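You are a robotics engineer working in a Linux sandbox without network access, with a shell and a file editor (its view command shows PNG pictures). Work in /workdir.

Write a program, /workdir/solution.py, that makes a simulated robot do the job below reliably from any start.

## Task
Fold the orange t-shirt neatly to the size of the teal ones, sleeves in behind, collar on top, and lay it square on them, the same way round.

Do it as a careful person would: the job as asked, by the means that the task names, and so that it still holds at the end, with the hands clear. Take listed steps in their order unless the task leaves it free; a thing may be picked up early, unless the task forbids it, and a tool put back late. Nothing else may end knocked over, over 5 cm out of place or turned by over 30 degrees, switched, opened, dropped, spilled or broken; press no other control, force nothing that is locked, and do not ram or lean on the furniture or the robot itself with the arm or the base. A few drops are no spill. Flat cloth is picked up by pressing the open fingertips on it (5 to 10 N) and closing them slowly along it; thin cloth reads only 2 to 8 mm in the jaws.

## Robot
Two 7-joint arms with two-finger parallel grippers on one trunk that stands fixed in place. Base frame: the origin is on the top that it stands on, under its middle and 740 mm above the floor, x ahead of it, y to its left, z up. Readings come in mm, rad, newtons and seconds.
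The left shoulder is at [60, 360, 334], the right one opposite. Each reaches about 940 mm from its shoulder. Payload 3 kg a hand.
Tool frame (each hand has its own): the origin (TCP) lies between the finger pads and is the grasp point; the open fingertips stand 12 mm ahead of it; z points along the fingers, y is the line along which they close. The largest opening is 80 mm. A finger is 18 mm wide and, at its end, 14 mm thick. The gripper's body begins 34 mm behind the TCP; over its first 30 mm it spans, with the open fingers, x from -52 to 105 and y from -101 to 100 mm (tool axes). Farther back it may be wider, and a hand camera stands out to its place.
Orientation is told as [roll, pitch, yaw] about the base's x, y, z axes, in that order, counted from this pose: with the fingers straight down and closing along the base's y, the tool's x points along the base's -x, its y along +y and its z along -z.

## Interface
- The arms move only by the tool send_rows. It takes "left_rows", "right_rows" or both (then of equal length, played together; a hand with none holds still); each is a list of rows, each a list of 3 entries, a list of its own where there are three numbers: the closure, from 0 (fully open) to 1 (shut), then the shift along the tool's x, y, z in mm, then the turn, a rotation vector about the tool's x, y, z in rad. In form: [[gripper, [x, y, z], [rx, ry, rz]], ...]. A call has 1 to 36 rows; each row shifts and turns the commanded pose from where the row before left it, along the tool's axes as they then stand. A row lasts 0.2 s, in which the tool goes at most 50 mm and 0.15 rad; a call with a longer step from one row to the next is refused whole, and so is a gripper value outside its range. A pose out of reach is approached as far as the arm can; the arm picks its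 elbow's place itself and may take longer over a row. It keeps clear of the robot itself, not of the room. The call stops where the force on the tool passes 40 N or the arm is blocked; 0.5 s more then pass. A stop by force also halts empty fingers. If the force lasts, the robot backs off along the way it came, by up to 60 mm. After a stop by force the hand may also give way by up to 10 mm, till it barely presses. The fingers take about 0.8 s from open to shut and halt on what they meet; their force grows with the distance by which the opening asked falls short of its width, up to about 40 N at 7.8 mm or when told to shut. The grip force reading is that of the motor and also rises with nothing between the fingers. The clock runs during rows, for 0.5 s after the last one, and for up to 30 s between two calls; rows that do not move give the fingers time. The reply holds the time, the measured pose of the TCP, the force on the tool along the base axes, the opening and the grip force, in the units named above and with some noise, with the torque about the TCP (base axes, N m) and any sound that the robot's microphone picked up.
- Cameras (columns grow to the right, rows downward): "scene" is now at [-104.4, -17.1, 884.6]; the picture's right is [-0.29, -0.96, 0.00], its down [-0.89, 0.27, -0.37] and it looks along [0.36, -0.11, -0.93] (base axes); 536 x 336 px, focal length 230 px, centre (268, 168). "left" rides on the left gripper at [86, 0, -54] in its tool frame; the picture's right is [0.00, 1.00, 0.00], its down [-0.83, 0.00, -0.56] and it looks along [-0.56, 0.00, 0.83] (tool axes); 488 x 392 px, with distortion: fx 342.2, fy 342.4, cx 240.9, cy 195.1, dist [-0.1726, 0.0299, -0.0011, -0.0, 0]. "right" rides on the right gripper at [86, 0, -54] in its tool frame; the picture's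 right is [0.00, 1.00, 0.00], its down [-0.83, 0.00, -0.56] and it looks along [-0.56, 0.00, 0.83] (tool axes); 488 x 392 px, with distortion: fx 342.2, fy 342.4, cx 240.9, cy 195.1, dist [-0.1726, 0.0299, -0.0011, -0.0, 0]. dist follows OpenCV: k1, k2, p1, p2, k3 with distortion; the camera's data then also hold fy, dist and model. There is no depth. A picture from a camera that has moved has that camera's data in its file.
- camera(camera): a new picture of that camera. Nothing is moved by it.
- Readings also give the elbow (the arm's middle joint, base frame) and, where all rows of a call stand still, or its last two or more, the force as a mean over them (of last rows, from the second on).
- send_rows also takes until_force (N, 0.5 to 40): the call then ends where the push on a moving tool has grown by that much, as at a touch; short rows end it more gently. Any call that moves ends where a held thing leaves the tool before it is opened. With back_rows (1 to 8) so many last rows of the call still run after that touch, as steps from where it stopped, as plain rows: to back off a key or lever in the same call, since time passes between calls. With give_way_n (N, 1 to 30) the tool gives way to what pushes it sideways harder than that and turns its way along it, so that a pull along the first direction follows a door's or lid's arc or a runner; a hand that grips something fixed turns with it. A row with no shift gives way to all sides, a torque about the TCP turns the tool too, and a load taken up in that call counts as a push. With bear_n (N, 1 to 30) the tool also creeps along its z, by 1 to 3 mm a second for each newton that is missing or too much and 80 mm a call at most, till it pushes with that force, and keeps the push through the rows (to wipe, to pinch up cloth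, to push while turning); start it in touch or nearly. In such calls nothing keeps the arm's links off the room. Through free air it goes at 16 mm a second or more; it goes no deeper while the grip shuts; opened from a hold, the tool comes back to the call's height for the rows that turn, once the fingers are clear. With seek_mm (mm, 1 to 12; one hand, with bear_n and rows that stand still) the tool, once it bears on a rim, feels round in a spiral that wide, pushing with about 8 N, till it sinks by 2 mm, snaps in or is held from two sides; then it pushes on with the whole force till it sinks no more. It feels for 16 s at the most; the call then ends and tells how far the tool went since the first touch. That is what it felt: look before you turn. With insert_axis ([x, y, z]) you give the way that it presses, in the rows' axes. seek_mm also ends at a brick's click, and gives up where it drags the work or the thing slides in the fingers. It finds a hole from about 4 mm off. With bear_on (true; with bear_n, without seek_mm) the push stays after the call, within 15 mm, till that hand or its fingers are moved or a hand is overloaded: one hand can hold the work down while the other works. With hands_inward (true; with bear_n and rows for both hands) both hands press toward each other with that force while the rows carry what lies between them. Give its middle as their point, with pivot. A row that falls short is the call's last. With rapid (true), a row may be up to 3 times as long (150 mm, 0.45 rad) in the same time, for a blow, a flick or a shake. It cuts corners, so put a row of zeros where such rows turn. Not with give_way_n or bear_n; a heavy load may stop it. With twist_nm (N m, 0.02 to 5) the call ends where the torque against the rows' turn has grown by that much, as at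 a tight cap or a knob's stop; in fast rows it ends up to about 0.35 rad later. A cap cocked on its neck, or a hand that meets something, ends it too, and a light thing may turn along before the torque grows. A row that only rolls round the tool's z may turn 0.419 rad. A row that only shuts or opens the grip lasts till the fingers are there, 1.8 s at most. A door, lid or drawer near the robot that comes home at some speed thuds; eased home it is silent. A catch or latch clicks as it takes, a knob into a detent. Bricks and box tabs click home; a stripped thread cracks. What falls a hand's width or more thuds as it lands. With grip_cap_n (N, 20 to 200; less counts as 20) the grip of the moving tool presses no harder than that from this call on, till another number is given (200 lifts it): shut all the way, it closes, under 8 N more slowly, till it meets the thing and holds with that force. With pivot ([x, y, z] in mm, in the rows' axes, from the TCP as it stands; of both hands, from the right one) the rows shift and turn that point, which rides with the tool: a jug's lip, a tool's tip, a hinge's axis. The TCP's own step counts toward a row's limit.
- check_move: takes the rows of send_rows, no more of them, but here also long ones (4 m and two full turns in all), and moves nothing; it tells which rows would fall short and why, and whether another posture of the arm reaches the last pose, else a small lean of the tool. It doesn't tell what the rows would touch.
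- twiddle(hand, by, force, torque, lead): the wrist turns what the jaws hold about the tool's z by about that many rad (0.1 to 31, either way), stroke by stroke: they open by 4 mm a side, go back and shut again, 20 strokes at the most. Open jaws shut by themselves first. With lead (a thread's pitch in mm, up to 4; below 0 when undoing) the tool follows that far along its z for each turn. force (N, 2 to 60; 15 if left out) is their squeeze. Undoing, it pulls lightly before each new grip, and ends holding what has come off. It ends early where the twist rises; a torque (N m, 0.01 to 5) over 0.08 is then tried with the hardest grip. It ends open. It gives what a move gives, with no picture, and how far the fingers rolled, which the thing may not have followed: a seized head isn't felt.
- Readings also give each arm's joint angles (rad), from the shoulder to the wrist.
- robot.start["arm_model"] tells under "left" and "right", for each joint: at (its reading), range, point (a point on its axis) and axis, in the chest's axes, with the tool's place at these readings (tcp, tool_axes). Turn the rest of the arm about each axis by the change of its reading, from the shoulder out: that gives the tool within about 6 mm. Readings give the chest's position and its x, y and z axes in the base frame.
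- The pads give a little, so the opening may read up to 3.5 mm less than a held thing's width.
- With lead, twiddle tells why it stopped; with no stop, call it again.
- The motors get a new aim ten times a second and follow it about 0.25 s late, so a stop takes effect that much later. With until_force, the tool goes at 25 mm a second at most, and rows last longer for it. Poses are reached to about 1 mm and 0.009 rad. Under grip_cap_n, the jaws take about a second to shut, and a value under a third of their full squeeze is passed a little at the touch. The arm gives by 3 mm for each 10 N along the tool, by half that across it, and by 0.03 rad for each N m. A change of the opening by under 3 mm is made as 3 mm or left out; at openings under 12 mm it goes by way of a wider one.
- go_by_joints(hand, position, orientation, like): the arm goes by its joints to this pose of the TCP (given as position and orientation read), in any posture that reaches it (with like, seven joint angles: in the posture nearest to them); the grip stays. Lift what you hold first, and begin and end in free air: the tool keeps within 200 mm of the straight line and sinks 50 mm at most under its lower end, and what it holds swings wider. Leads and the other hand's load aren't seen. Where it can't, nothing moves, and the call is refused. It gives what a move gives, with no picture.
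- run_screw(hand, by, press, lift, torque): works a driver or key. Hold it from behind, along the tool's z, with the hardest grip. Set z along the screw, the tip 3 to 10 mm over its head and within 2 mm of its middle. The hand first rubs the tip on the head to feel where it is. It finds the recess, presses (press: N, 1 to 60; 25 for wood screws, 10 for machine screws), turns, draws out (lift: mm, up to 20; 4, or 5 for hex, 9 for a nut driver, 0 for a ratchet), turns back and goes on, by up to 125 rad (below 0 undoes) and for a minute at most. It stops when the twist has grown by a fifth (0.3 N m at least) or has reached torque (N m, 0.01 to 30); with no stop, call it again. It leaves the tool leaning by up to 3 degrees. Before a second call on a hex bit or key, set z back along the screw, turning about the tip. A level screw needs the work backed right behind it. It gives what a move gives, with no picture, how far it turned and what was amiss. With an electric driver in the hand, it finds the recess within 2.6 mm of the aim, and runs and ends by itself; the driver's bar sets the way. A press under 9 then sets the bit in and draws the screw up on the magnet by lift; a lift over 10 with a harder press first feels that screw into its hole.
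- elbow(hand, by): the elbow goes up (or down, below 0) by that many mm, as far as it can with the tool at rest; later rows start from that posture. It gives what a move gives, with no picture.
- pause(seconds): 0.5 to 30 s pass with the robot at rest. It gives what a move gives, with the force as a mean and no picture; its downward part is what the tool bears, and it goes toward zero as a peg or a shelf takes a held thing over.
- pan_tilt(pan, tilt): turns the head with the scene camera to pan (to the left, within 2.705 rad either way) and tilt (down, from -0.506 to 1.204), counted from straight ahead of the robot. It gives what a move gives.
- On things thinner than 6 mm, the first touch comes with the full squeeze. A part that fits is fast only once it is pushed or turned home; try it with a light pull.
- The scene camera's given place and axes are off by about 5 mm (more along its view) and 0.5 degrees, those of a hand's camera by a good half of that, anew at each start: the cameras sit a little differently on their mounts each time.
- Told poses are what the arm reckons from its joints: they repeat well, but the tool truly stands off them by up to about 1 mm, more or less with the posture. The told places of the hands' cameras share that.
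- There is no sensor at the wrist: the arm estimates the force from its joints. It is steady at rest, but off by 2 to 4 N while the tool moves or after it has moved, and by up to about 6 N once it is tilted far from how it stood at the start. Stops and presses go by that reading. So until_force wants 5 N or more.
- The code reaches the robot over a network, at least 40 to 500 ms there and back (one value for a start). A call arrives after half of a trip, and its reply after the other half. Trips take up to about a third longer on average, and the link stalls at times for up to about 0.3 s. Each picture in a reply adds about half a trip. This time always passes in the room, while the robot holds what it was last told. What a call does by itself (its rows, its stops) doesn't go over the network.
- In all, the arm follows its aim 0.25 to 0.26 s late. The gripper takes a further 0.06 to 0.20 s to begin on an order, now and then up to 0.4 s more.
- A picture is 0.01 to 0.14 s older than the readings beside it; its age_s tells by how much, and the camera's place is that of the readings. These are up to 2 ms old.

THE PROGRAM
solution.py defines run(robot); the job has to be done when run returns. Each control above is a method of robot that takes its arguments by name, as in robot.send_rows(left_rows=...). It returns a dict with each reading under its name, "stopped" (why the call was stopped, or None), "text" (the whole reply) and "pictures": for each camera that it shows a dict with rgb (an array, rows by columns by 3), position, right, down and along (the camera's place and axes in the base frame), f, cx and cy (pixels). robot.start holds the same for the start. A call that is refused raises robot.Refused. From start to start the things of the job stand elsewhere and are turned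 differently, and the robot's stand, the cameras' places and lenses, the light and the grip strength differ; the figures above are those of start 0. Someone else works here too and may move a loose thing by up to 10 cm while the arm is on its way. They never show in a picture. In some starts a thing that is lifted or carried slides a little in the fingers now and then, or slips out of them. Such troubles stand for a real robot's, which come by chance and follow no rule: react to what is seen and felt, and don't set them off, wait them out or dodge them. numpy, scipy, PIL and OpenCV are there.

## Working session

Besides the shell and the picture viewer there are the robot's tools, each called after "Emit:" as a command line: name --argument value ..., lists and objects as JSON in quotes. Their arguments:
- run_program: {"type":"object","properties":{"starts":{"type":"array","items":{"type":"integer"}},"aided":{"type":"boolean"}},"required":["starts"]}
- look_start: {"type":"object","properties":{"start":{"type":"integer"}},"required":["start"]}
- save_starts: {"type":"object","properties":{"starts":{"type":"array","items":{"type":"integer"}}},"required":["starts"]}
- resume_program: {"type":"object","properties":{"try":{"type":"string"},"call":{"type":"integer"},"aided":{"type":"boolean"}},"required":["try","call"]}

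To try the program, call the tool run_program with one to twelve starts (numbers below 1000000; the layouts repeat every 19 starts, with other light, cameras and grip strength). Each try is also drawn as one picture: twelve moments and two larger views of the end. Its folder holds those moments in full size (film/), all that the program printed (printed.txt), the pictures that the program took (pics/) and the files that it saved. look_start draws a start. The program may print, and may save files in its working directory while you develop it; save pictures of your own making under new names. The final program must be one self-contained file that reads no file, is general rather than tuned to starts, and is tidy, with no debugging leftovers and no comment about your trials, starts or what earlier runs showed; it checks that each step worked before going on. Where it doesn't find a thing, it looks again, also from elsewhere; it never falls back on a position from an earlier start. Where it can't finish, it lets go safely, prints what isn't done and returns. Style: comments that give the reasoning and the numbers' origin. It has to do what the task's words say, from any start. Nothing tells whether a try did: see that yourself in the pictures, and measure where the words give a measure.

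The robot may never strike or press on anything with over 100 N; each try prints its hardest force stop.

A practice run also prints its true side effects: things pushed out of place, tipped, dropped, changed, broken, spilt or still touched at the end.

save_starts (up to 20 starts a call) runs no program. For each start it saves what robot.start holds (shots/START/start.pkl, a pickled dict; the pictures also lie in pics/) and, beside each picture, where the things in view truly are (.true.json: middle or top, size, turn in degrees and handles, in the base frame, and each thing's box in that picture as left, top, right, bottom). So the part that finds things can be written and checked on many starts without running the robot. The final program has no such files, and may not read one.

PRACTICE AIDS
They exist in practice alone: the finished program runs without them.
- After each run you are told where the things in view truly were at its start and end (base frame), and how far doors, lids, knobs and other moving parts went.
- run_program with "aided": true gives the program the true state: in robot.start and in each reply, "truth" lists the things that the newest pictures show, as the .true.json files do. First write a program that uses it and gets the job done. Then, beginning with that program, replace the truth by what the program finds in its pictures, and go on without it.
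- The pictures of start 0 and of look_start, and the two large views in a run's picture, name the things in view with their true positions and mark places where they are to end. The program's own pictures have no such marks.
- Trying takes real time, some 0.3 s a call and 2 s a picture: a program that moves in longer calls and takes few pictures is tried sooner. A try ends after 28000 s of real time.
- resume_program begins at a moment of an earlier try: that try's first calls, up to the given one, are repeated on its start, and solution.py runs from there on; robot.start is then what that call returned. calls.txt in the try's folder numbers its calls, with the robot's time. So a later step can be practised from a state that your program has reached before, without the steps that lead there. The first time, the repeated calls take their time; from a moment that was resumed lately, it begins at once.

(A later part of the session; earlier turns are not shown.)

```bash
cd /workdir; cat src/t8.py; for s in 1 3 6; do echo == $s; cat runs/059_start$s/log.txt | cut -c1-220 | head -90; done
```

```text
def run(robot):
    a=Arms(Spy(robot)); t=Table(a); s=Sliding(a,t)
    try:
        t.survey(); log('edge',t.edge,t.free_edge,t.lane,t.pile.middle)
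        home=pose_of(t.pile)
        lane=-np.interp(t.edge,[346,396,445,490],[0,40,80,100])
        s.to(vec(t.farthest_pile(),lane+(215 if t.edge>420 else 260),0),18); log('== in')
        fp=t.find_pile; t.find_pile=lambda e,l=False: fp(e,False)
        s.to(home,15,True); log('== home')
    except Trouble as e:
        log('TROUBLE',e); a.picture('scene')
== 1
pan_ t=1.4 r=1 
send t=2.6 r=3 r [479 -69 288] F-0 g79.9 u-31 q[ 0.5 -0.1  0.1  2.2  0.   1.   0.6] 
jump t=5.4 r=6 r [ 440 -481  320] F-1 g79.9 u-144 q[-0.3 -0.5 -0.   2.5 -0.   1.1 -0.8] 
jump t=7.5 r=9 l [400 459 400] F1 g79.9 u-77 q[-0.3 -0.2 -0.   2.1  0.   1.9  0. ] 
pic left [[281, 49, 3], [220, 40, 2], [216, 114, 1], [228, -79, 2]] [171.0, 27.0, 2.0] 0.22 65.0
  teal [289.0, 472.0, 31.0] 93.0
  teal [278.0, 466.0, 10.0] 91.0
jump t=10.0 r=13 l [440 480 320] F1 g79.9 u-143 q[-0.3 -0.5 -0.   2.5 -0.   1.1 -0.8] 
jump t=13.0 r=17 r [395   0 440] F1 g79.9 u18 q[0.3 0.1 0.4 1.6 0.3 1.9 0.7] 
pic right [[281, 49, 3], [220, 40, 2], [216, 114, 1], [228, -79, 2]] [171.0, 27.0, 2.0] 0.22 65.0
  teal [289.0, 472.0, 31.0] 93.0
  teal [278.0, 466.0, 10.0] 91.0
pic scene [[281, 49, 3], [220, 40, 2], [216, 114, 1], [228, -79, 2]] [171.0, 27.0, 2.0] 0.22 65.0
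  teal [289.0, 472.0, 31.0] 93.0
  teal [278.0, 466.0, 10.0] 91.0
edge 493.0 True 0.0 [294.52650111 472.84283471]
pile [2.9453e+02 4.7284e+02 5.0000e-02] goal [431. 115.   0.] 215.0 178.0
route [('left', 3, 0.3, [432.97, 111.68, -0.04], 577)]
jump t=17.5 r=25 r [ 440 -480  320] F-1 g79.9 u-143 q[-0.3 -0.5 -0.   2.5 -0.   1.1 -0.8] 
jump t=21.0 r=29 l [255 606 120] F1 g79.9 u-40 q[-0.9 -0.1 -0.1  2.8  0.3  0.7 -2.7] 
send t=22.8 r=33 l [255 606   8] F0 g79.9 u46 q[-0.9  0.3 -0.   2.8  0.6  0.4 -3. ] 
send t=27.4 r=42 l [350 358  13] F-2 g79.9 u61 q[-0.6  0.3  0.6  2.9  1.2  0.2 -2.7] stopped in row 19 (left hand): the force on the tool passed its limit at 40 N (the reading
send t=29.5 r=45 l [351 388 123] F0 g79.9 u-72 q[-0.6 -0.2  0.4  2.9  0.6  0.8 -2.2] 
jump t=34.1 r=52 l [539 111 400] F2 g79.9 u88 q[0.3 0.3 0.1 1.4 0.2 2.  0.4] 
pic left [[281, 49, 3], [220, 40, 2], [216, 114, 1], [228, -79, 2]] [171.0, 27.0, 2.0] 0.22 65.0
jump t=36.5 r=56 l [437 260 400] F2 g79.9 u-48 q[ 0.2 -0.1 -0.   2.   0.1  1.9  0.2] 
pic left [[281, 49, 3], [220, 40, 2], [216, 114, 1], [228, -79, 2]] [171.0, 27.0, 2.0] 0.22 65.0
  teal [324.0, 259.0, 31.0] 90.0
  teal [313.0, 259.0, 10.0] 90.0
pile [3.2997e+02 2.6048e+02 1.0000e-02] goal [431. 115.   0.] 215.0 177.0
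route [('right', 0, 0.3, [390.01, 270.39, 0.24], 220), ('left', 3, 0.3, [431.0, 115.0, 0.0], 335)]
jump t=40.1 r=63 l [440 479 320] F1 g79.9 u-142 q[-0.3 -0.5 -0.   2.5 -0.   1.1 -0.8] 
REFUSED go_by_joints right [173. 230. 131.] it found no way there; nothing moved
REFUSED go_by_joints right [173. 230. 131.] it found no way there; nothing moved
pile [3.2997e+02 2.6048e+02 1.0000e-02] goal [431. 115.   0.] 215.0 177.0
route [('left', 3, 0.3, [318.24, 157.94, -0.42], 266), ('right', 0, 0.3, [431.0, 115.0, 0.0], 300)]
jump t=44.6 r=69 l [345 396 120] F0 g79.9 u-80 q[ 0.  -0.2 -0.3  2.9  0.3  0.7 -2. ] 
send t=46.5 r=72 l [344 396   9] F0 g79.9 u67 q[ 0.   0.2 -0.1  2.8  1.3  0.3 -2.9] 
send t=49.3 r=101 l [372 263  15] F-0 g79.9 u68 q[ 0.3  0.3  0.1  2.8  1.1  0.3 -2.7] stopped in row 10 (left hand): the force on the tool passed its limit at 40 N (the reading
send t=50.7 r=104 l [385 291 125] F1 g79.9 u-65 q[ 0.2 -0.2 -0.1  2.9  0.5  0.6 -2.2] 
jump t=55.2 r=109 l [423 158 400] F0 g79.9 u-32 q[ 0.4 -0.1 -0.   1.9  0.2  1.8  0.4] 
pic left [[277, 46, 2], [213, 32, 2], [203, 105, 1], [232, -85, 1]] [164.0, 15.0, 2.0] 0.21 66.0
  teal [314.0, 179.0, 31.0] 71.0
  teal [305.0, 184.0, 10.0] 71.0
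pile [319.42 179.45  -0.32] goal [431. 115.   0.] 215.0 176.0
route [('right', 0, 0.3, [437.27, 119.55, -0.05], 312)]
jump t=58.7 r=116 l [440 480 320] F2 g79.9 u-144 q[-0.3 -0.5 -0.   2.5 -0.   1.1 -0.8] 
REFUSED go_by_joints right [176. 248. 131.] it found no way there; nothing moved
REFUSED go_by_joints right [176. 248. 131.] it found no way there; nothing moved
pile [319.42 179.45  -0.32] goal [431. 115.   0.] 215.0 176.0
route [('left', 3, 0.3, [307.26, 152.74, -0.62], 214), ('right', 0, 0.3, [431.0, 115.0, 0.0], 286)]
jump t=62.5 r=120 l [408 292 120] F0 g79.9 u-42 q[ 0.4 -0.1 -0.3  2.8  0.5  0.6 -2.2] 
send t=64.3 r=123 l [407 292   9] F-0 g79.9 u82 q[ 0.4  0.3 -0.1  2.7  1.1  0.4 -2.7] 
send t=66.1 r=136 l [405 206  15] F0 g79.9 u76 q[ 0.5  0.3 -0.1  2.6  0.9  0.4 -2.6] 
send t=67.6 r=144 l [422 230 125] F-2 g79.9 u-18 q[ 0.5 -0.  -0.3  2.7  0.5  0.6 -2.3] 
jump t=72.2 r=150 l [412 153 400] F-0 g79.9 u-38 q[ 0.5 -0.1 -0.1  2.   0.2  1.8  0.4] 
pic left [[262, 38, 2], [200, 21, 2], [185, 94, 1], [233, -93, 1]] [155.0, 0.0, 2.0] 0.2 66.0
  teal [305.0, 151.0, 31.0] 58.0
  teal [300.0, 156.0, 10.0] 60.0
pile [310.31 150.82  -0.53] goal [431. 115.   0.] 215.0 177.0
route [('right', 0, 0.3, [426.33, 120.23, 0.0], 275)]
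jump t=75.5 r=155 l [440 480 320] F0 g79.9 u-143 q[-0.3 -0.5 -0.   2.5  0.   1.1 -0.8] 
REFUSED go_by_joints right [160. 206. 131.] it found no way there; nothing moved
pile [310.31 150.82  -0.53] goal [431. 115.   0.] 215.0 177.0
route [('left', 1, 0.3, [326.9, 182.14, -0.57], 195), ('right', 0, 0.0, [431.0, 115.0, 0.0], 313)]
jump t=79.1 r=161 l [241  35 120] F-1 g79.9 u-16 q[ 0.8 -0.   0.3  2.7 -0.4  0.7 -0.7] 
send t=80.9 r=179 l [241  34  13] F17 g79.9 u55 q[ 0.9  0.3  0.2  2.6 -0.7  0.5 -0.4] 
send t=82.4 r=226 l [272  97  16] F4 g79.9 u47 q[ 0.8  0.3  0.1  2.7 -0.9  0.4 -0.4] 
send t=83.7 r=248 l [256  73 125] F-0 g79.9 u-35 q[ 0.8 -0.1  0.2  2.8 -0.4  0.7 -0.8] 
jump t=86.2 r=252 l [432 182 401] F2 g79.9 u-32 q[ 0.4 -0.1 -0.1  1.9  0.2  1.8  0.3] 
pic left [[286, 85, 2], [221, 77, 2], [212, 153, 1], [247, -42, 1]] [174.0, 56.0, 2.0] 0.21 57.0
  teal [341.0, 194.0, 31.0] 48.0
  teal [337.0, 200.0, 10.0] 50.0
pile [345.61 193.96  -0.71] goal [431. 115.   0.] 215.0 176.0
route [('right', 0, 0.0, [437.27, 119.55, -0.05], 314)]
jump t=89.5 r=258 l [440 480 320] F0 g79.9 u-143 q[-0.3 -0.5 -0.   2.5 -0.   1.1 -0.8] 
REFUSED go_by_joints right [229. 295. 132.] it found no way there; nothing moved
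pile [345.61 193.96  -0.71] goal [431. 115.   0.] 215.0 176.0
route [('left', 3, 0.3, [337.63, 177.29, -0.64], 201), ('right', 0, 0.0, [431.0, 115.0, 0.0], 302)]
jump t=93.3 r=262 l [398 328 120] F1 g79.9 u-42 q[ 0.2 -0.1 -0.2  2.8  0.3  0.7 -2.5] 
send t=95.1 r=265 l [397 327   8] F5 g79.9 u84 q[ 0.2  0.3 -0.1  2.7  0.7  0.4 -2.9] 
send t=96.9 r=287 l [359 285  15] F-0 g79.9 u63 q[ 0.2  0.2  0.1  2.8  0.9  0.3 -2.8] 
send t=99.0 r=292 l [378 310 125] F0 g79.9 u-64 q[ 0.2 -0.2 -0.1  2.8  0.4  0.7 -2.5] 
jump t=104.5 r=298 l [443 178 400] F-0 g79.9 u-22 q[ 0.3 -0.   0.1  1.9  0.2  1.9  0.3] 
pic left [[282, 70, 2], [216, 66, 2], [207, 141, 1], [243, -53, 1]] [169.0, 46.0, 2.0] 0.21 58.0
  teal [332.0, 180.0, 31.0] 53.0
  teal [328.0, 185.0, 10.0] 54.0
pile [337.02 179.2   -0.64] goal [431. 115.   0.] 215.0 176.0
route [('right', 0, 0.0, [437.27, 119.55, -0.05], 286)]
jump t=107.7 r=304 l [440 480 320] F2 g79.9 u-143 q[-0.3 -0.5 -0.   2.5 -0.   1.1 -0.8] 
== 3
pan_ t=1.5 r=1 
send t=3.1 r=3 r [480 -99 302] F1 g79.9 u-50 q[ 0.4 -0.1  0.1  2.3  0.   1.   0.5] 
jump t=6.0 r=6 r [ 439 -480  320] F2 g79.9 u-143 q[-0.3 -0.5 -0.   2.5 -0.   1.1 -0.8] 
jump t=8.3 r=11 l [401 460 400] F-2 g79.9 u-77 q[-0.3 -0.2 -0.   2.1 -0.   1.9 -0. ] 
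pic left [[302, 23, 3], [253, -15, 2], [213, 48, 1], [318, -114, 2]] [216.0, -50.0, 2.0] 0.22 65.0
  teal [282.0, 493.0, 31.0] 60.0
  teal [273.0, 490.0, 10.0] 57.0
jump t=11.3 r=17 l [440 480 320] F0 g79.9 u-143 q[-0.3 -0.5 -0.   2.5 -0.   1.1 -0.8] 
jump t=14.4 r=21 r [395   0 440] F1 g79.9 u20 q[0.3 0.1 0.4 1.6 0.3 1.9 0.7] 
pic right [[302, 23, 3], [253, -15, 2], [213, 48, 1], [318, -114, 2]] [216.0, -50.0, 2.0] 0.22 65.0
  teal [282.0, 493.0, 31.0] 60.0
  teal [273.0, 490.0, 10.0] 57.0
pic scene [[302, 23, 3], [253, -15, 2], [213, 48, 1], [318, -114, 2]] [216.0, -50.0, 2.0] 0.22 65.0
  teal [282.0, 493.0, 31.0] 60.0
  teal [273.0, 490.0, 10.0] 57.0
edge 496.0 True 0.0 [290.36301879 485.92643599]
pile [290.36 485.93  -0.53] goal [434. 115.   0.] 215.0 178.0
route [('right', 1, 0.3, [301.27, 506.12, -0.31], 274), ('left', 3, 0.3, [434.0, 115.0, 0.0], 635)]
REFUSED go_by_joints right [262. 342. 131.] it found no way there; nothing moved
REFUSED go_by_joints right [262. 342. 131.] it found no way there; nothing moved
pile [290.36 485.93  -0.53] goal [434. 115.   0.] 215.0 178.0
route [('left', 3, 0.3, [291.96, 158.58, -0.54], 612), ('right', 0, 0.3, [434.0, 115.0, 0.0], 304)]
jump t=20.3 r=32 r [ 440 -480  320] F1 g79.9 u-143 q[-0.3 -0.5 -0.   2.5 -0.   1.1 -0.8] 
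jump t=24.3 r=37 l [330 618 120] F-2 g79.9 u-4 q[-0.8  0.  -0.   2.6  0.1  0.8 -3. ] 
send t=26.5 r=40 l [330 619   9] F-2 g79.9 u71 q[-0.8  0.4 -0.   2.6  0.2  0.5 -3. ] 
send t=29.4 r=46 l [320 494  14] F-1 g79.9 u45 q[-0.7  0.2  0.2  2.8  0.3  0.4 -2.9] stopped in row 11 (left hand): the force on the tool passed its limit at 40 N (the reading
send t=30.9 r=50 l [335 520 124] F-2 g79.9 u-46 q[-0.7 -0.1  0.1  2.8  0.2  0.8 -2.9] 
jump t=36.4 r=63 l [397 158 400] F-3 g79.9 u-54 q[ 0.4 -0.2 -0.   2.   0.2  1.8  0.4] 
pic left [[302, 23, 3], [253, -15, 2], [213, 48, 1], [318, -114, 2]] [216.0, -50.0, 2.0] 0.22 65.0
jump t=39.5 r=69 l [394 423 401] F-3 g79.9 u-92 q[-0.2 -0.3 -0.   2.1 -0.   1.9  0. ] 
pic left [[302, 23, 3], [253, -15, 2], [213, 48, 1], [318, -114, 2]] [216.0, -50.0, 2.0] 0.22 65.0
  teal [277.0, 412.0, 31.0] 60.0
  teal [258.0, 414.0, 10.0] 60.0
pile [281.59 407.07  -0.52] goal [434. 115.   0.] 225.0 178.0
route [('right', 1, 0.3, [299.49, 442.96, -0.25], 268), ('left', 3, 0.3, [434.0, 115.0, 0.0], 635)]
jump t=42.6 r=75 l [440 480 320] F0 g79.9 u-143 q[-0.3 -0.5 -0.   2.5 -0.   1.1 -0.8] 
jump t=46.3 r=81 r [256 266 120] F2 g79.9 u25 q[ 1.3  0.5 -0.1  2.  -0.1  0.3  0.3] 
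send t=48.5 r=84 r [257 266   9] F2 g79.9 u39 q[ 1.3  0.8 -0.1  2.  -0.1  0.1  0.4] 
send t=50.6 r=89 r [321 334  15] F2 g79.9 u109 q[ 1.1  0.9  0.1  1.6 -0.2  0.3 -0. ] 
send t=52.1 r=91 r [313 305 124] F0 g79.9 u81 q[ 1.1  0.6  0.2  1.8 -0.1  0.4 -0. ] 
jump t=55.5 r=96 r [ 440 -480  321] F1 g79.9 u-143 q[-0.3 -0.5 -0.   2.5 -0.   1.1 -0.8] 
jump t=57.7 r=99 l [399 477 400] F-1 g79.9 u-72 q[-0.4 -0.2  0.   2.1  0.   1.9 -0. ] 
pic left [[302, 23, 3], [253, -15, 2], [213, 48, 1], [318, -114, 2]] [216.0, -50.0, 2.0] 0.22 65.0
  teal [295.0, 447.0, 31.0] 71.0
  teal [274.0, 450.0, 10.0] 71.0
pile [ 2.9983e+02  4.4286e+02 -3.3000e-01] goal [434. 115.   0.] 225.0 178.0
route [('left', 3, 0.3, [427.04, 119.51, 0.04], 636)]
jump t=63.8 r=109 l [313 581 120] F-1 g79.9 u-30 q[-0.6 -0.1 -0.2  2.7  0.2  0.8 -2.8] 
send t=66.0 r=113 l [313 581   9] F-1 g79.9 u68 q[-0.6  0.3 -0.1  2.7  0.4  0.5 -3. ] 
send t=72.3 r=151 l [390 219  15] F0 g79.9 u103 q[-0.2  0.4  0.6  2.7  1.4  0.1 -2.5] 
send t=74.1 r=159 l [389 249 126] F-2 g79.9 u-68 q[-0.2 -0.2  0.5  2.9  0.8  0.5 -1.9] 
jump t=78.5 r=164 l [532 120 400] F-1 g79.9 u81 q[0.3 0.3 0.1 1.4 0.2 1.9 0.4] 
pic left [[285, -2, 2], [240, -32, 2], [200, 31, 1], [312, -129, 1]] [206.0, -68.0, 2.0] 0.2 65.0
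jump t=81.1 r=169 l [409 127 400] F-3 g79.9 u-30 q[ 0.7 -0.1 -0.3  1.9  0.2  1.8  0.5] 
pic left [[285, -2, 2], [240, -32, 2], [200, 31, 1], [312, -129, 1]] [206.0, -68.0, 2.0] 0.2 65.0
  teal [284.0, 133.0, 31.0] 49.0
  teal [269.0, 149.0, 10.0] 49.0
pile [286.72 129.29  -0.7 ] goal [434. 115.   0.] 229.0 178.0
route [('right', 0, 0.3, [439.15, 108.28, 0.02], 391)]
jump t=85.1 r=176 l [440 480 320] F0 g79.9 u-143 q[-0.3 -0.5 -0.   2.5 -0.   1.1 -0.8] 
REFUSED go_by_joints right [148. 209. 131.] it found no way there; nothing moved
pile [286.72 129.29  -0.7 ] goal [434. 115.   0.] 229.0 178.0
route [('left', 1, 0.3, [314.58, 167.53, -0.7], 226), ('right', 0, 0.3, [434.0, 115.0, 0.0], 301)]
jump t=89.1 r=182 l [200  26 120] F1 g79.9 u-20 q[ 1.  -0.1  0.3  2.7 -0.4  0.7 -0.7] 
send t=91.3 r=199 l [200  25  14] F17 g79.9 u38 q[ 1.1  0.3  0.1  2.6 -0.8  0.4 -0.3] 
send t=93.4 r=265 l [250  89  15] F5 g79.9 u37 q[ 1.   0.3 -0.   2.7 -1.   0.3 -0.4] 
send t=95.1 r=294 l [231  68 125] F1 g79.9 u-36 q[ 1.  -0.1  0.2  2.8 -0.4  0.6 -0.8] 
jump t=97.7 r=298 l [420 167 400] F-3 g79.9 u-37 q[ 0.5 -0.1 -0.1  2.   0.2  1.8  0.4] 
pic left [[335, 53, 2], [283, 25, 2], [240, 89, 1], [350, -77, 1]] [247.0, -13.0, 2.0] 0.21 58.0
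  teal [305.0, 192.0, 31.0] 65.0
  teal [284.0, 197.0, 10.0] 65.0
pile [307.78 186.38  -0.43] goal [434. 115.   0.] 226.0 177.0
route [('right', 0, 0.0, [440.27, 119.55, -0.05], 322)]
jump t=101.5 r=305 l [440 480 319] F0 g79.9 u-143 q[-0.3 -0.5 -0.   2.5 -0.   1.1 -0.8] 
REFUSED go_by_joints right [172. 259. 132.] it found no way there; nothing moved
REFUSED go_by_joints right [172. 259. 132.] it found no way there; nothing moved
pile [307.78 186.38  -0.43] goal [434. 115.   0.] 226.0 177.0
route [('left', 2, 0.3, [294.04, 193.88, -0.49], 176), ('right', 0, 0.0, [434.0, 115.0, 0.0], 344)]
jump t=106.7 r=312 l [436  96 120] F-0 g79.9 u53 q[ 0.5  0.2  0.1  2.3  0.   0.9 -3. ] 
send t=108.9 r=316 l [436  97   9] F-0 g79.9 u120 q[ 0.5  0.5  0.1  2.3  0.   0.7 -3. ] 
send t=110.4 r=330 l [386 113  15] F-1 g79.9 u95 q[ 0.5  0.4  0.1  2.4  0.   0.6 -3. ] 
send t=111.9 r=351 l [412  99 125] F-1 g79.9 u35 q[ 0.5  0.2  0.1  2.4  0.   0.9 -3. ] 
jump t=117.6 r=358 l [399 193 400] F-2 g79.9 u-62 q[ 0.5 -0.2 -0.1  2.   0.2  1.8  0.4] 
pic left [[329, 51, 2], [283, 25, 2], [239, 89, 1], [350, -77, 1]] [247.0, -14.0, 2.0] 0.21 58.0
  teal [295.0, 196.0, 31.0] 63.0
  teal [282.0, 197.0, 10.0] 64.0
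pile [300.66 188.93  -0.46] goal [434. 115.   0.] 218.0 177.0
route [('right', 0, 0.0, [429.33, 120.23, 0.0], 323)]
jump t=121.3 r=366 l [440 480 320] F-1 g79.9 u-143 q[-0.3 -0.5 -0.   2.5  0.   1.1 -0.8] 
REFUSED go_by_joints right [167. 266. 132.] it found no way there; nothing moved
== 6
pan_ t=1.1 r=1 
send t=2.1 r=2 l [480 250 272] F1 g80.0 u-98 q[ 0.1 -0.3  0.1  2.5  0.   0.9  0.2] 
send t=2.8 r=4 r [ 480 -176  289] F1 g80.0 u-84 q[ 0.1 -0.2  0.3  2.4  0.1  1.   0.4] 
jump t=5.1 r=6 r [ 440 -480  320] F1 g80.0 u-144 q[-0.3 -0.5 -0.   2.5 -0.   1.1 -0.8] 
jump t=7.2 r=9 l [401 459 400] F1 g80.0 u-76 q[-0.3 -0.2 -0.   2.1  0.   1.9  0. ] 
pic left [[239, 54, 3], [197, 9, 2], [148, 64, 1], [278, -79, 2]] [167.0, -32.0, 2.0] 0.22 65.0
  teal [290.0, 408.0, 31.0] 101.0
  teal [279.0, 396.0, 10.0] 98.0
jump t=9.2 r=13 l [440 480 320] F1 g80.0 u-143 q[-0.3 -0.5 -0.   2.5 -0.   1.1 -0.8] 
jump t=11.9 r=16 r [395   1 440] F1 g80.0 u19 q[0.3 0.1 0.4 1.6 0.3 1.9 0.7] 
pic right [[239, 54, 3], [197, 9, 2], [148, 64, 1], [278, -79, 2]] [167.0, -32.0, 2.0] 0.22 65.0
  teal [290.0, 408.0, 31.0] 101.0
  teal [279.0, 396.0, 10.0] 98.0
pic scene [[239, 54, 3], [197, 9, 2], [148, 64, 1], [278, -79, 2]] [167.0, -32.0, 2.0] 0.22 65.0
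  teal [290.0, 408.0, 31.0] 101.0
  teal [279.0, 396.0, 10.0] 98.0
edge 442.0 True 0.0 [294.64807087 403.99178194]
pile [2.9465e+02 4.0399e+02 1.9000e-01] goal [380.   137.45   0.  ] 216.0 178.0
route [('left', 3, 0.3, [373.04, 141.96, 0.04], 563)]
jump t=15.6 r=24 r [ 440 -480  320] F1 g80.0 u-142 q[-0.3 -0.5 -0.   2.5 -0.   1.1 -0.8] 
jump t=18.5 r=27 l [284 539 120] F1 g80.0 u-68 q[-0.5 -0.2 -0.3  2.9  0.3  0.7 -2.4] 
send t=19.9 r=30 l [284 539   9] F1 g80.0 u58 q[-0.5  0.2 -0.1  2.8  1.   0.4 -3. ] 
send t=23.0 r=36 l [339 388  12] F1 g80.0 u58 q[-0.3  0.2  0.2  2.9  1.4  0.3 -2.9] stopped in row 13 (left hand): the force on the tool passed its limit at 40 N (the reading
send t=25.0 r=39 l [338 417 123] F1 g80.0 u-74 q[-0.4 -0.2  0.   2.9  0.4  0.8 -2.1] 
jump t=29.8 r=45 l [477 142 400] F1 g80.0 u21 q[0.2 0.1 0.2 1.7 0.2 1.9 0.4] 
pic left [[239, 54, 3], [197, 9, 2], [148, 64, 1], [278, -79, 2]] [167.0, -32.0, 2.0] 0.22 65.0
  teal [321.0, 286.0, 31.0] 98.0
jump t=31.2 r=48 l [431 284 400] F1 g80.0 u-57 q[ 0.2 -0.2 -0.1  2.   0.1  1.9  0.2] 
pic left [[239, 54, 3], [197, 9, 2], [148, 64, 1], [278, -79, 2]] [167.0, -32.0, 2.0] 0.22 65.0
  teal [321.0, 286.0, 31.0] 98.0
  teal [309.0, 278.0, 10.0] 98.0
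pile [3.2539e+02 2.8333e+02 1.6000e-01] goal [380.   137.45   0.  ] 216.0 177.0
route [('right', 3, 0.0, [373.04, 141.96, 0.04], 448)]
jump t=34.2 r=55 l [440 480 320] F1 g80.0 u-142 q[-0.3 -0.5 -0.   2.5  0.   1.1 -0.8] 
REFUSED go_by_joints right [288. 414. 132.] it found no way there; nothing moved
pile [3.2539e+02 2.8333e+02 1.6000e-01] goal [380.   137.45   0.  ] 216.0 177.0
route [('left', 3, 0.3, [299.74, 180.56, -0.42], 281), ('right', 0, 0.0, [380.0, 137.45, 0.0], 279)]
jump t=37.3 r=60 l [351 424 120] F1 g80.0 u-76 q[-0.1 -0.2 -0.3  2.9  0.4  0.7 -2. ] 
send t=38.8 r=62 l [351 425   9] F1 g80.0 u71 q[-0.   0.3 -0.1  2.8  1.3  0.3 -2.9] 
send t=41.1 r=67 l [385 293  14] F0 g80.0 u73 q[ 0.2  0.3  0.1  2.7  1.1  0.3 -2.7] stopped in row 10 (left hand): the force on the tool passed its limit at 40 N (the reading
send t=42.5 r=68 l [396 321 124] F0 g80.0 u-60 q[ 0.2 -0.2 -0.1  2.8  0.5  0.6 -2.2] 
jump t=46.7 r=74 l [405 181 400] F1 g80.0 u-54 q[ 0.4 -0.2 -0.1  2.   0.2  1.8  0.4] 
pic left [[239, 54, 3], [197, 9, 2], [148, 64, 1], [278, -79, 2]] [167.0, -32.0, 2.0] 0.22 65.0
  teal [315.0, 209.0, 31.0] 77.0
  teal [306.0, 216.0, 10.0] 77.0
pile [ 3.1873e+02  2.0547e+02 -2.2000e-01] goal [380.   137.45   0.  ] 216.0 177.0
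route [('left', 3, 0.3, [304.16, 163.2, -0.42], 204), ('right', 0, 0.3, [380.0, 137.45, 0.0], 242)]
jump t=51.6 r=82 l [379 331 120] F1 g80.0 u-69 q[ 0.2 -0.2 -0.2  2.9  0.5  0.6 -2.2] 
send t=53.0 r=84 l [378 331   9] F1 g80.0 u75 q[ 0.2  0.3 -0.1  2.8  1.2  0.4 -2.8] 
send t=55.0 r=101 l [375 244  16] F1 g80.0 u67 q[ 0.4  0.3  0.   2.7  1.1  0.3 -2.7] stopped in row 6 (left hand): the force on the tool passed its limit at 40 N (the readings
send t=56.3 r=102 l [387 272 126] F0 g80.0 u-59 q[ 0.3 -0.2 -0.1  2.8  0.5  0.6 -2.2] 
jump t=60.6 r=107 l [409 163 400] F1 g80.0 u-44 q[ 0.5 -0.1 -0.1  2.   0.2  1.8  0.4] 
pic left [[239, 54, 3], [197, 9, 2], [148, 64, 1], [278, -79, 2]] [167.0, -32.0, 2.0] 0.21 65.0
  teal [301.0, 168.0, 31.0] 67.0
  teal [294.0, 171.0, 10.0] 68.0
pile [304.84 163.33  -0.38] goal [380.   137.45   0.  ] 216.0 177.0
route [('right', 0, 0.3, [375.33, 142.68, 0.0], 238)]
jump t=63.6 r=113 l [440 480 320] F1 g80.0 u-143 q[-0.3 -0.5 -0.   2.5 -0.   1.1 -0.8] 
REFUSED go_by_joints right [151. 204. 131.] it found no way there; nothing moved
REFUSED go_by_joints right [151. 204. 131.] it found no way there; nothing moved
pile [304.84 163.33  -0.38] goal [380.   137.45   0.  ] 216.0 177.0
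route [('left', 2, 0.3, [293.2, 169.41, -0.42], 178), ('right', 0, 0.3, [380.0, 137.45, 0.0], 263)]
jump t=67.8 r=118 l [437  79 120] F2 g80.0 u57 q[ 0.6  0.3  0.1  2.3  0.1  0.9 -3. ] 
send t=69.2 r=120 l [438  79   9] F2 g80.0 u122 q[ 0.6  0.5  0.1  2.2  0.1  0.7 -3. ] 
send t=70.3 r=126 l [390  95  15] F1 g80.0 u99 q[ 0.6  0.4  0.1  2.4  0.1  0.6 -3. ] 
send t=71.5 r=129 l [417  82 125] F1 g80.0 u44 q[ 0.5  0.2  0.1  2.3  0.1  0.9 -3. ] 
jump t=76.7 r=135 l [398 170 400] F1 g80.0 u-54 q[ 0.5 -0.2 -0.1  2.   0.2  1.8  0.4] 
pic left [[239, 54, 3], [197, 9, 2], [148, 64, 1], [278, -79, 2]] [167.0, -32.0, 2.0] 0.21 65.0
  teal [293.0, 171.0, 31.0] 67.0
  teal [293.0, 172.0, 10.0] 68.0
pile [296.94 165.79  -0.38] goal [380.   137.45   0.  ] 216.0 178.0
route [('right', 0, 0.3, [375.33, 142.68, 0.0], 246)]
jump t=79.6 r=140 l [440 480 320] F2 g80.0 u-143 q[-0.3 -0.5 -0.   2.5 -0.   1.1 -0.8] 
REFUSED go_by_joints right [144. 206. 131.] it found no way there; nothing moved
REFUSED go_by_joints right [144. 206. 131.] it found no way there; nothing moved
pile [296.94 165.79  -0.38] goal [380.   137.45   0.  ] 216.0 178.0
route [('left', 2, 0.3, [288.13, 170.81, -0.42], 192), ('right', 0, 0.3, [380.0, 137.45, 0.0], 265)]
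jump t=83.7 r=145 l [429  82 120] F2 g80.0 u52 q[ 0.6  0.2  0.1  2.3  0.1  0.9 -3. ] 
send t=85.1 r=148 l [429  82   9] F1 g80.0 u120 q[ 0.5  0.5  0.1  2.3  0.1  0.7 -3. ] 
send t=86.2 r=153 l [386  96  15] F2 g80.0 u95 q[ 0.6  0.4  0.1  2.4  0.1  0.6 -3. ] 
send t=87.4 r=158 l [412  84 124] F0 g80.0 u41 q[ 0.6  0.2  0.1  2.4  0.1  0.9 -3. ] 
jump t=92.7 r=164 l [394 171 400] F1 g80.0 u-59 q[ 0.5 -0.2 -0.1  2.   0.2  1.8  0.4] 
pic left [[239, 54, 3], [197, 9, 2], [148, 64, 1], [278, -79, 2]] [167.0, -32.0, 2.0] 0.21 65.0
  teal [288.0, 173.0, 31.0] 67.0
  teal [288.0, 174.0, 10.0] 68.0
pile [291.56 167.62  -0.39] goal [380.   137.45   0.  ] 216.0 178.0
route [('right', 0, 0.3, [375.33, 142.68, 0.0], 255)]
jump t=95.5 r=169 l [440 480 320] F1 g80.0 u-143 q[-0.3 -0.5 -0.   2.5 -0.   1.1 -0.8] 
REFUSED go_by_joints right [138. 210. 131.] it found no way there; nothing moved
REFUSED go_by_joints right [138. 210. 131.] it found no way there; nothing moved
```

```bash
cd /workdir; cat src/z_dev.py; cat src/c_arms.py; grep -h "stopped" runs/059_start*/log.txt | cut -c1-420 | head -40
```

```text
# ---- development only
import time as _t
def log(*a):
    with open('log.txt','a') as f: print(*a,file=f)
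class Spy:
    def __init__(s,r): s._r=r; s.start=r.start; s.Refused=r.Refused; s.t0=_t.time()
    def __getattr__(s,n):
        f=getattr(s._r,n)
        def g(**k):
            t0=getattr(s,'_t',0) if '_t' in s.__dict__ else 0
            try: L=f(**k)
            except s._r.Refused as e: log('REFUSED',n,k.get('hand'),np.round(k.get('position',0)),str(e)[:160]); raise
            if 'time' in L: s._t=L['time']
            if n=='send_rows' and all(len(v)==1 and v[0][0]==1 for v in k.values()): log('SHUT %.1f'%(L['time']-t0), ' | '.join(l[:200] for l in L['text'].split('\n') if not l.startswith(('left_','right_','chest','head','time')))[:500])
            if n=='camera':
                for t in L.get('truth') or []:
                    if 'orange' in t['name']: log('pic',k['camera'],[[int(x) for x in p] for p in t['own_corners']],t['neck'],t['lies_open'],t['top_z'])
                    elif 'teal' in t['name']: log('  teal',t['centre'],t['yaw'])
            elif n=='check_move':
                if 'every row is in reach' not in L['text']: log('CANT',L['text'][:250].replace('\n',' '))
            else:
                hs=[h for h in SIDE if h+'_rows' in k or k.get('hand')==h]
                def one(h):
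                    q=L[h+'_joint angles']; R=tool_axes(*L[h+'_orientation'])
                    return '%s %s F%.0f g%.1f u%.0f q%s'%(h[0],np.round(vec(*L[h+'_position'])+12*R[:,2]).astype(int),L[h+'_ft_force'][2],L[h+'_finger_gap'],-10+316*np.sin(q[1])*np.cos(q[0]),np.round(q,1))
                log('jump' if n=='go_by_joints' else n[:4],'t=%.1f r=%.0f'%(L['time'],_t.time()-s.t0),*map(one,hs),(L['stopped'] or '')[:90],*[l[:230] for l in L['text'].split('\n') if 'short' in l])
            return L
        return g
# ------------------------------------------------------------------ moving

class Arms:
    """Turns waypoints into rows and keeps track of what the hands were told."""

    def __init__(self, robot):
        self.robot = robot
        self.last = robot.start
        self.aim = {hand: self.pose(hand) for hand in SIDE}
        self.told = {hand: self.gap(hand) if self.gap(hand) > 20 else 0.0 for hand in SIDE}
        self.trim = {}  # how far a camera is off its told place, along its right and down

    def pose(self, hand):
        axes = tool_axes(*self.last[hand + "_orientation"])
        return vec(*self.last[hand + "_position"]) + TIP * axes[:, 2], axes

    def gap(self, hand):
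        return self.last[hand + "_finger_gap"]

    def holds(self, hand):
        """Shut on nothing the jaws read 0; on one fold of this cloth, over 1 mm."""
        return self.told[hand] == 0 and 0.6 < self.gap(hand) < 20

    def picture(self, camera):
        picture = dict(self.robot.camera(camera=camera)["pictures"][camera])
        shift = self.trim.get(camera, vec(0, 0)) @ [picture["right"], picture["down"]]
        picture["position"] = picture["position"] + shift
        return picture

    def _steps(self, ways, pace):
        """Cut waypoints (tip, axes, opening, least rows; None keeps) into rows."""
        now = {hand: (*self.aim[hand], self.told[hand]) for hand in ways}
        steps = {hand: [] for hand in ways}
        for points in zip(*ways.values()):
            count, legs = 1, {}
            for hand, point in zip(ways, points):
                *goal, least = (list(point) + [None] * 3)[:4]
                tip, axes, opening = (old if new is None else new for old, new in zip(now[hand], goal))
                tip = vec(*tip)
                turn = Rotation.from_matrix(now[hand][1].T @ axes).as_rotvec()
                count = max(count, least or 1, norm(tip - now[hand][0]) / pace, norm(turn) / 0.14)
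                legs[hand] = (now[hand], tip, turn, opening)
                now[hand] = (tip, axes, opening)
            count = int(np.ceil(count))
            for hand, ((tip0, axes0, opening0), tip, turn, opening) in legs.items():
                for part in np.arange(1, count + 1) / count:
                    steps[hand].append((tip0 + (tip - tip0) * part,
                                        axes0 @ Rotation.from_rotvec(turn * part).as_matrix(),
                                        opening0 + (opening - opening0) * part))
        return steps

    def _rows(self, hand, steps):
        tip0, axes0 = self.aim[hand]
        rows = []
        for tip, axes, opening in steps:
            shift = tip - TIP * axes[:, 2] - (tip0 - TIP * axes0[:, 2])
            rows.append([float(np.clip(1 - opening / 80, 0, 1)), (axes0.T @ shift).tolist(),
                         Rotation.from_matrix(axes0.T @ axes).as_rotvec().tolist()])
            tip0, axes0 = tip, axes
        return rows

    def can(self, ways):
        steps = self._steps(ways, 1e4)
        reply = self.robot.check_move(**{hand + "_rows": self._rows(hand, s[:36]) for hand, s in steps.items()})
        return "every row is in reach" in reply["text"]

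    def move(self, ways, pace=44, slack=12):
        """Follow the waypoints of one hand or both, at `pace` mm a row."""
        steps = self._steps(ways, pace)
        while any(steps.values()):
            part = {hand: s[:36] for hand, s in steps.items()}
            steps = {hand: s[36:] for hand, s in steps.items()}
            self.last = self.robot.send_rows(**{hand + "_rows": self._rows(hand, s) for hand, s in part.items()})
            miss = max(norm(self.pose(hand)[0] - s[-1][0]) for hand, s in part.items())
            for hand, s in part.items():
                self.aim[hand], self.told[hand] = s[-1][:2], s[-1][2]
            if self.last["stopped"] or miss > slack:
                for hand in part:
                    self.aim[hand] = self.pose(hand)
                raise Trouble(self.last["stopped"] or "a hand fell short of its goal")

    def carry(self, ways, pace=36):
        self.move(ways, pace, slack=25)
        if not all(self.holds(hand) for hand in ways):
            raise Trouble("the cloth slipped out of the fingers")

    def jump(self, hand, tip, axes):
        """Go through free air by the joints, into the elbow-up posture."""
        tip = vec(*tip)
        try:
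            self.last = self.robot.go_by_joints(
                hand=hand, position=(tip - TIP * axes[:, 2]).tolist(),
                orientation=Rotation.from_matrix(axes @ DOWN).as_euler("xyz").tolist(),
                like=posture(hand, tip, axes))
        except self.robot.Refused:
            return False
        there = norm(self.pose(hand)[0] - tip) < 10
        self.aim[hand] = (tip, axes) if there else self.pose(hand)
        return there

    def park(self, hand):
        """Out to the hand's own side, clear of the other arm and of its camera's view."""
        tip = vec(440, SIDE[hand] * 480, 320)
        if norm(self.pose(hand)[0] - tip) > 20:
            self.jump(hand, tip, tool_axes(yaw=-SIDE[hand] * 0.5))

    def grips(self, hand, place, across, yaw):
        """Tool axes that close level along a direction at a place, nearest to a yaw first."""
        found = []
        for turned in (heading(across) - np.pi / 2, heading(across) + np.pi / 2):
            toward = left_of(across) * np.sign(left_of(across) @ (place - SHOULDER[hand]))
            axes = eased(hand, (*place, 40), tool_axes(yaw=turned), toward)
            joints = posture(hand, (*place, 0), axes)
            # The camera stands out 105 mm, 66 mm behind the fingertips: it has to
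            # clear the table and the head's mast.
            camera = vec(*place, 0) + 105 * axes[:, 0] - 66 * axes[:, 2]
            if joints[3] < 3.0 and camera[2] > 22 and axes[2, 2] < -0.8 and -3.0 < joints[6] < 1.7:
                found.append((abs(wrap(turned - yaw)) + 9 * (norm(camera[:2]) < 110), axes))
        return [axes for _, axes in sorted(found, key=lambda pair: pair[0])]

    def hover(self, hand, place, across, yaw=None, turns=(0, 0.35, -0.35, 0.7, -0.7, 1.1, -1.1, 1.57)):
        """Bring a hand over a place, closing along a direction or as near to it as it can."""
        yaw = SIDE[hand] * CAMERA_OUT if yaw is None else yaw
        for turn in turns:
            for axes in self.grips(hand, place, way(heading(across) + turn), yaw):
                if self.jump(hand, (*place, 130), axes) and self.can({hand: [((*place, 0),)]}):
                    return
        raise Trouble("the %s hand can't reach the cloth there" % hand)

    def yielding(self, ways, pace=44):
        """A move in touch with the cloth, where a stop by force does no harm."""
        try:
            self.move(ways, pace)
        except Trouble:
            pass

    def press(self, places, opening, floor=0.0):
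        """From above: set the open fingertips on the cloth with 5 to 10 N.

        The arm gives 3 mm for 10 N, so a goal level with the table presses about
        right; where the force has not risen the hand goes a little deeper.
        """
        level = {hand: floor + 1 + 9 * abs(self.aim[hand][1][2, 0]) + opening / 2 * abs(self.aim[hand][1][2, 1])
                 for hand in places}
        self.move({hand: [((*p, level[hand] + 50), None, opening), ((*p, level[hand] + 14),)]
                   for hand, p in places.items()})
        free = {hand: self.last[hand + "_ft_force"][2] for hand in places}
        self.yielding({hand: [((*p, level[hand]), None, None, 3), (None,)] for hand, p in places.items()})
        for _ in range(2):
            light = {hand: self.last[hand + "_ft_force"][2] - free[hand] < 3 for hand in places}
            if any(light.values()) and not self.last["stopped"]:
                self.yielding({hand: [(self.aim[hand][0] - [0, 0, 2 * light[hand]],), (None,)] for hand in places})

    def shut(self, hands):
        for _ in range(3):  # a stop by force halts the fingers, so they are told again
            self.yielding({hand: [(None, None, 0.0)] for hand in hands})
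            if max(self.gap(hand) for hand in hands) < 16:
                break
        if not all(self.holds(hand) for hand in hands):
            raise Missed("a pinch came up empty")

    def pinch(self, places, opening, floor=0.0):
        self.press(places, opening, floor)
        self.shut(places)

    def scoop(self, hand, place, inward, opening, floor=0.0):
        """Pinch an edge with the inner finger standing still, so that it pins the cloth."""
        self.press({hand: place}, opening, floor)
        self.yielding({hand: [(self.aim[hand][0] + [*((opening / 2 - 6) * inward), -1], None, 12.0, 5),
                              (None, None, 0.0)]})
        if self.last["stopped"] or not self.holds(hand):
            self.shut([hand])

    def let_go(self, hands, opening=44.0):
        """Open, and rise clear of the cloth, a little toward each hand's own side."""
        self.yielding({hand: [(None, None, opening)] for hand in hands})
        self.move({hand: [(self.aim[hand][0] + [10, SIDE[hand] * 20, 90], None, opening)] for hand in hands}, slack=40)


send t=27.4 r=42 l [350 358  13] F-2 g79.9 u61 q[-0.6  0.3  0.6  2.9  1.2  0.2 -2.7] stopped in row 19 (left hand): the force on the tool passed its limit at 40 N (the reading
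send t=49.3 r=101 l [372 263  15] F-0 g79.9 u68 q[ 0.3  0.3  0.1  2.8  1.1  0.3 -2.7] stopped in row 10 (left hand): the force on the tool passed its limit at 40 N (the reading
send t=30.7 r=51 l [120 621  14] F1 g80.0 u-16 q[-1.7  0.2  0.3  2.9  1.   0.3 -2.9] stopped in row 15 (left hand): the force on the tool passed its limit at 40 N (the reading
send t=67.5 r=112 l [340 449  13] F2 g80.0 u46 q[-0.7  0.2  0.4  2.8  0.6  0.3 -2.7] stopped in row 15 (left hand): the force on the tool passed its limit at 40 N (the reading
send t=86.0 r=144 l [318 372  13] F-1 g80.0 u51 q[-0.2  0.2  0.2  2.9  1.3  0.3 -2.9] stopped in row 10 (left hand): the force on the tool passed its limit at 40 N (the reading
send t=103.3 r=176 l [362 322  16] F-0 g80.0 u60 q[ 0.2  0.2 -0.   2.8  1.2  0.3 -2.8] stopped in row 6 (left hand): the force on the tool passed its limit at 40 N (the readings
send t=50.1 r=84 l [333 507  13] F0 g79.9 u29 q[-1.1  0.3  0.5  2.8  0.5  0.3 -2.6] stopped in row 13 (left hand): the force on the tool passed its limit at 40 N (the reading
send t=68.4 r=128 l [339 417  13] F1 g79.9 u58 q[-0.2  0.2  0.   2.8  1.2  0.3 -2.9] stopped in row 10 (left hand): the force on the tool passed its limit at 40 N (the reading
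send t=84.2 r=179 l [351 337  16] F-1 g79.9 u60 q[-0.   0.2  0.2  2.8  1.4  0.3 -2.8] stopped in row 10 (left hand): the force on the tool passed its limit at 40 N (the reading
send t=97.0 r=230 l [350 215  12] F-1 g79.9 u53 q[ 0.8  0.3 -0.3  2.7 -0.5  0.5 -0.4] stopped in row 10 (left hand): the force on the tool passed its limit at 40 N (the reading
send t=114.3 r=285 r [326 241  11] F-1 g79.9 u134 q[ 0.9  0.8  0.3  2.   0.1  0.  -0.6] stopped in row 7 (right hand): the force on the tool passed its limit at 40 N (the reading
send t=128.0 r=316 l [353 292  14] F-1 g79.9 u66 q[ 0.2  0.2  0.1  2.8 -1.1  0.5 -0.2] stopped in row 8 (left hand): the force on the tool passed its limit at 40 N (the readings
send t=141.8 r=338 l [358 371  15] F-1 g79.9 u62 q[ 0.   0.2 -0.   2.8 -1.2  0.4 -0.3] stopped in row 10 (left hand): the force on the tool passed its limit at 40 N (the reading
send t=152.7 r=357 l [380 452  14] F-0 g79.9 u87 q[-0.2  0.3 -0.1  2.6 -0.1  0.6 -0.1] stopped in row 9 (left hand): the force on the tool passed its limit at 40 N (the readings
send t=181.0 r=404 l [302 500  16] F-0 g79.9 u59 q[-0.3  0.2 -0.2  2.8 -0.4  0.5 -0.2] stopped in row 10 (left hand): the force on the tool passed its limit at 40 N (the reading
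send t=27.8 r=45 l [335 395  13] F1 g79.9 u56 q[-0.4  0.2  0.3  2.9  1.4  0.2 -2.8] stopped in row 13 (left hand): the force on the tool passed its limit at 40 N (the reading
send t=46.6 r=87 l [389 303  15] F-0 g79.9 u74 q[ 0.   0.3  0.2  2.7  1.1  0.3 -2.7] stopped in row 11 (left hand): the force on the tool passed its limit at 40 N (the reading
send t=61.9 r=141 l [380 226  15] F0 g79.9 u71 q[ 0.4  0.3  0.   2.7  1.   0.3 -2.7] stopped in row 8 (left hand): the force on the tool passed its limit at 40 N (the readings
send t=30.4 r=60 l [304 462  13] F-0 g80.0 u35 q[-0.8  0.2  0.4  2.9  0.8  0.2 -2.8] stopped in row 19 (left hand): the force on the tool passed its limit at 40 N (the reading
send t=49.0 r=125 l [314 381  13] F-1 g80.0 u49 q[-0.2  0.2  0.2  2.9  1.1  0.3 -3. ] stopped in row 9 (left hand): the force on the tool passed its limit at 40 N (the readings
send t=63.5 r=163 l [325 342  12] F0 g80.0 u55 q[-0.1  0.2  0.2  2.9  1.1  0.3 -3. ] stopped in row 6 (left hand): the force on the tool passed its limit at 40 N (the readings
send t=110.6 r=359 l [327 287  14] F0 g80.0 u54 q[ 0.2  0.2  0.1  2.9  1.   0.3 -2.9] stopped in row 6 (left hand): the force on the tool passed its limit at 40 N (the readings
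send t=24.8 r=39 l [325 393  13] F0 g79.9 u53 q[-0.3  0.2  0.2  2.9  1.3  0.3 -2.9] stopped in row 12 (left hand): the force on the tool passed its limit at 40 N (the reading
send t=40.5 r=65 l [366 310  16] F2 g79.9 u64 q[ 0.1  0.2  0.1  2.8  1.1  0.3 -2.8] stopped in row 8 (left hand): the force on the tool passed its limit at 40 N (the readings
send t=29.4 r=46 l [320 494  14] F-1 g79.9 u45 q[-0.7  0.2  0.2  2.8  0.3  0.4 -2.9] stopped in row 11 (left hand): the force on the tool passed its limit at 40 N (the reading
send t=23.0 r=36 l [339 388  12] F1 g80.0 u58 q[-0.3  0.2  0.2  2.9  1.4  0.3 -2.9] stopped in row 13 (left hand): the force on the tool passed its limit at 40 N (the reading
send t=41.1 r=67 l [385 293  14] F0 g80.0 u73 q[ 0.2  0.3  0.1  2.7  1.1  0.3 -2.7] stopped in row 10 (left hand): the force on the tool passed its limit at 40 N (the reading
send t=55.0 r=101 l [375 244  16] F1 g80.0 u67 q[ 0.4  0.3  0.   2.7  1.1  0.3 -2.7] stopped in row 6 (left hand): the force on the tool passed its limit at 40 N (the readings
send t=51.8 r=83 l [313 438  15] F-0 g79.9 u27 q[-1.   0.2  0.7  2.9  0.7  0.2 -2.7] stopped in row 16 (left hand): the force on the tool passed its limit at 40 N (the reading
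send t=67.9 r=109 l [309 401  14] F0 g79.9 u48 q[-0.2  0.2  0.1  2.9  1.3  0.3 -3. ] stopped in row 7 (left hand): the force on the tool passed its limit at 40 N (the readings
send t=101.8 r=164 r [292 286  14] F-1 g79.9 u103 q[ 1.1  0.8  0.2  1.9 -0.1  0.1 -0.1] stopped in row 12 (right hand): the force on the tool passed its limit at 40 N (the readin
send t=120.3 r=191 r [297 362  14] F0 g79.9 u132 q[ 1.   1.   0.3  1.6 -0.4  0.2  0.1] stopped in row 10 (right hand): the force on the tool passed its limit at 40 N (the readin
send t=137.0 r=216 l [321 457  15] F0 g79.9 u63 q[ 0.   0.2 -0.3  2.8 -0.4  0.5 -0.3] stopped in row 11 (left hand): the force on the tool passed its limit at 40 N (the reading
send t=149.6 r=237 l [270 469  12] F1 g79.9 u44 q[-0.4  0.2 -0.   2.9 -0.8  0.4 -0.1] stopped in row 9 (left hand): the force on the tool passed its limit at 40 N (the readings
send t=161.8 r=259 l [222 537  16] F3 g79.9 u32 q[-0.7  0.2 -0.1  2.9 -0.8  0.4 -0.1] stopped in row 10 (left hand): the force on the tool passed its limit at 40 N (the reading
send t=29.5 r=44 l [369 287  15] F-1 g80.0 u66 q[ 0.2  0.2  0.   2.8  1.2  0.3 -2.8] stopped in row 8 (left hand): the force on the tool passed its limit at 40 N (the readings
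send t=48.0 r=93 l [342 241  16] F-1 g80.0 u56 q[ 0.4  0.2  0.   2.8  1.3  0.3 -2.8] stopped in row 6 (left hand): the force on the tool passed its limit at 40 N (the readings
```

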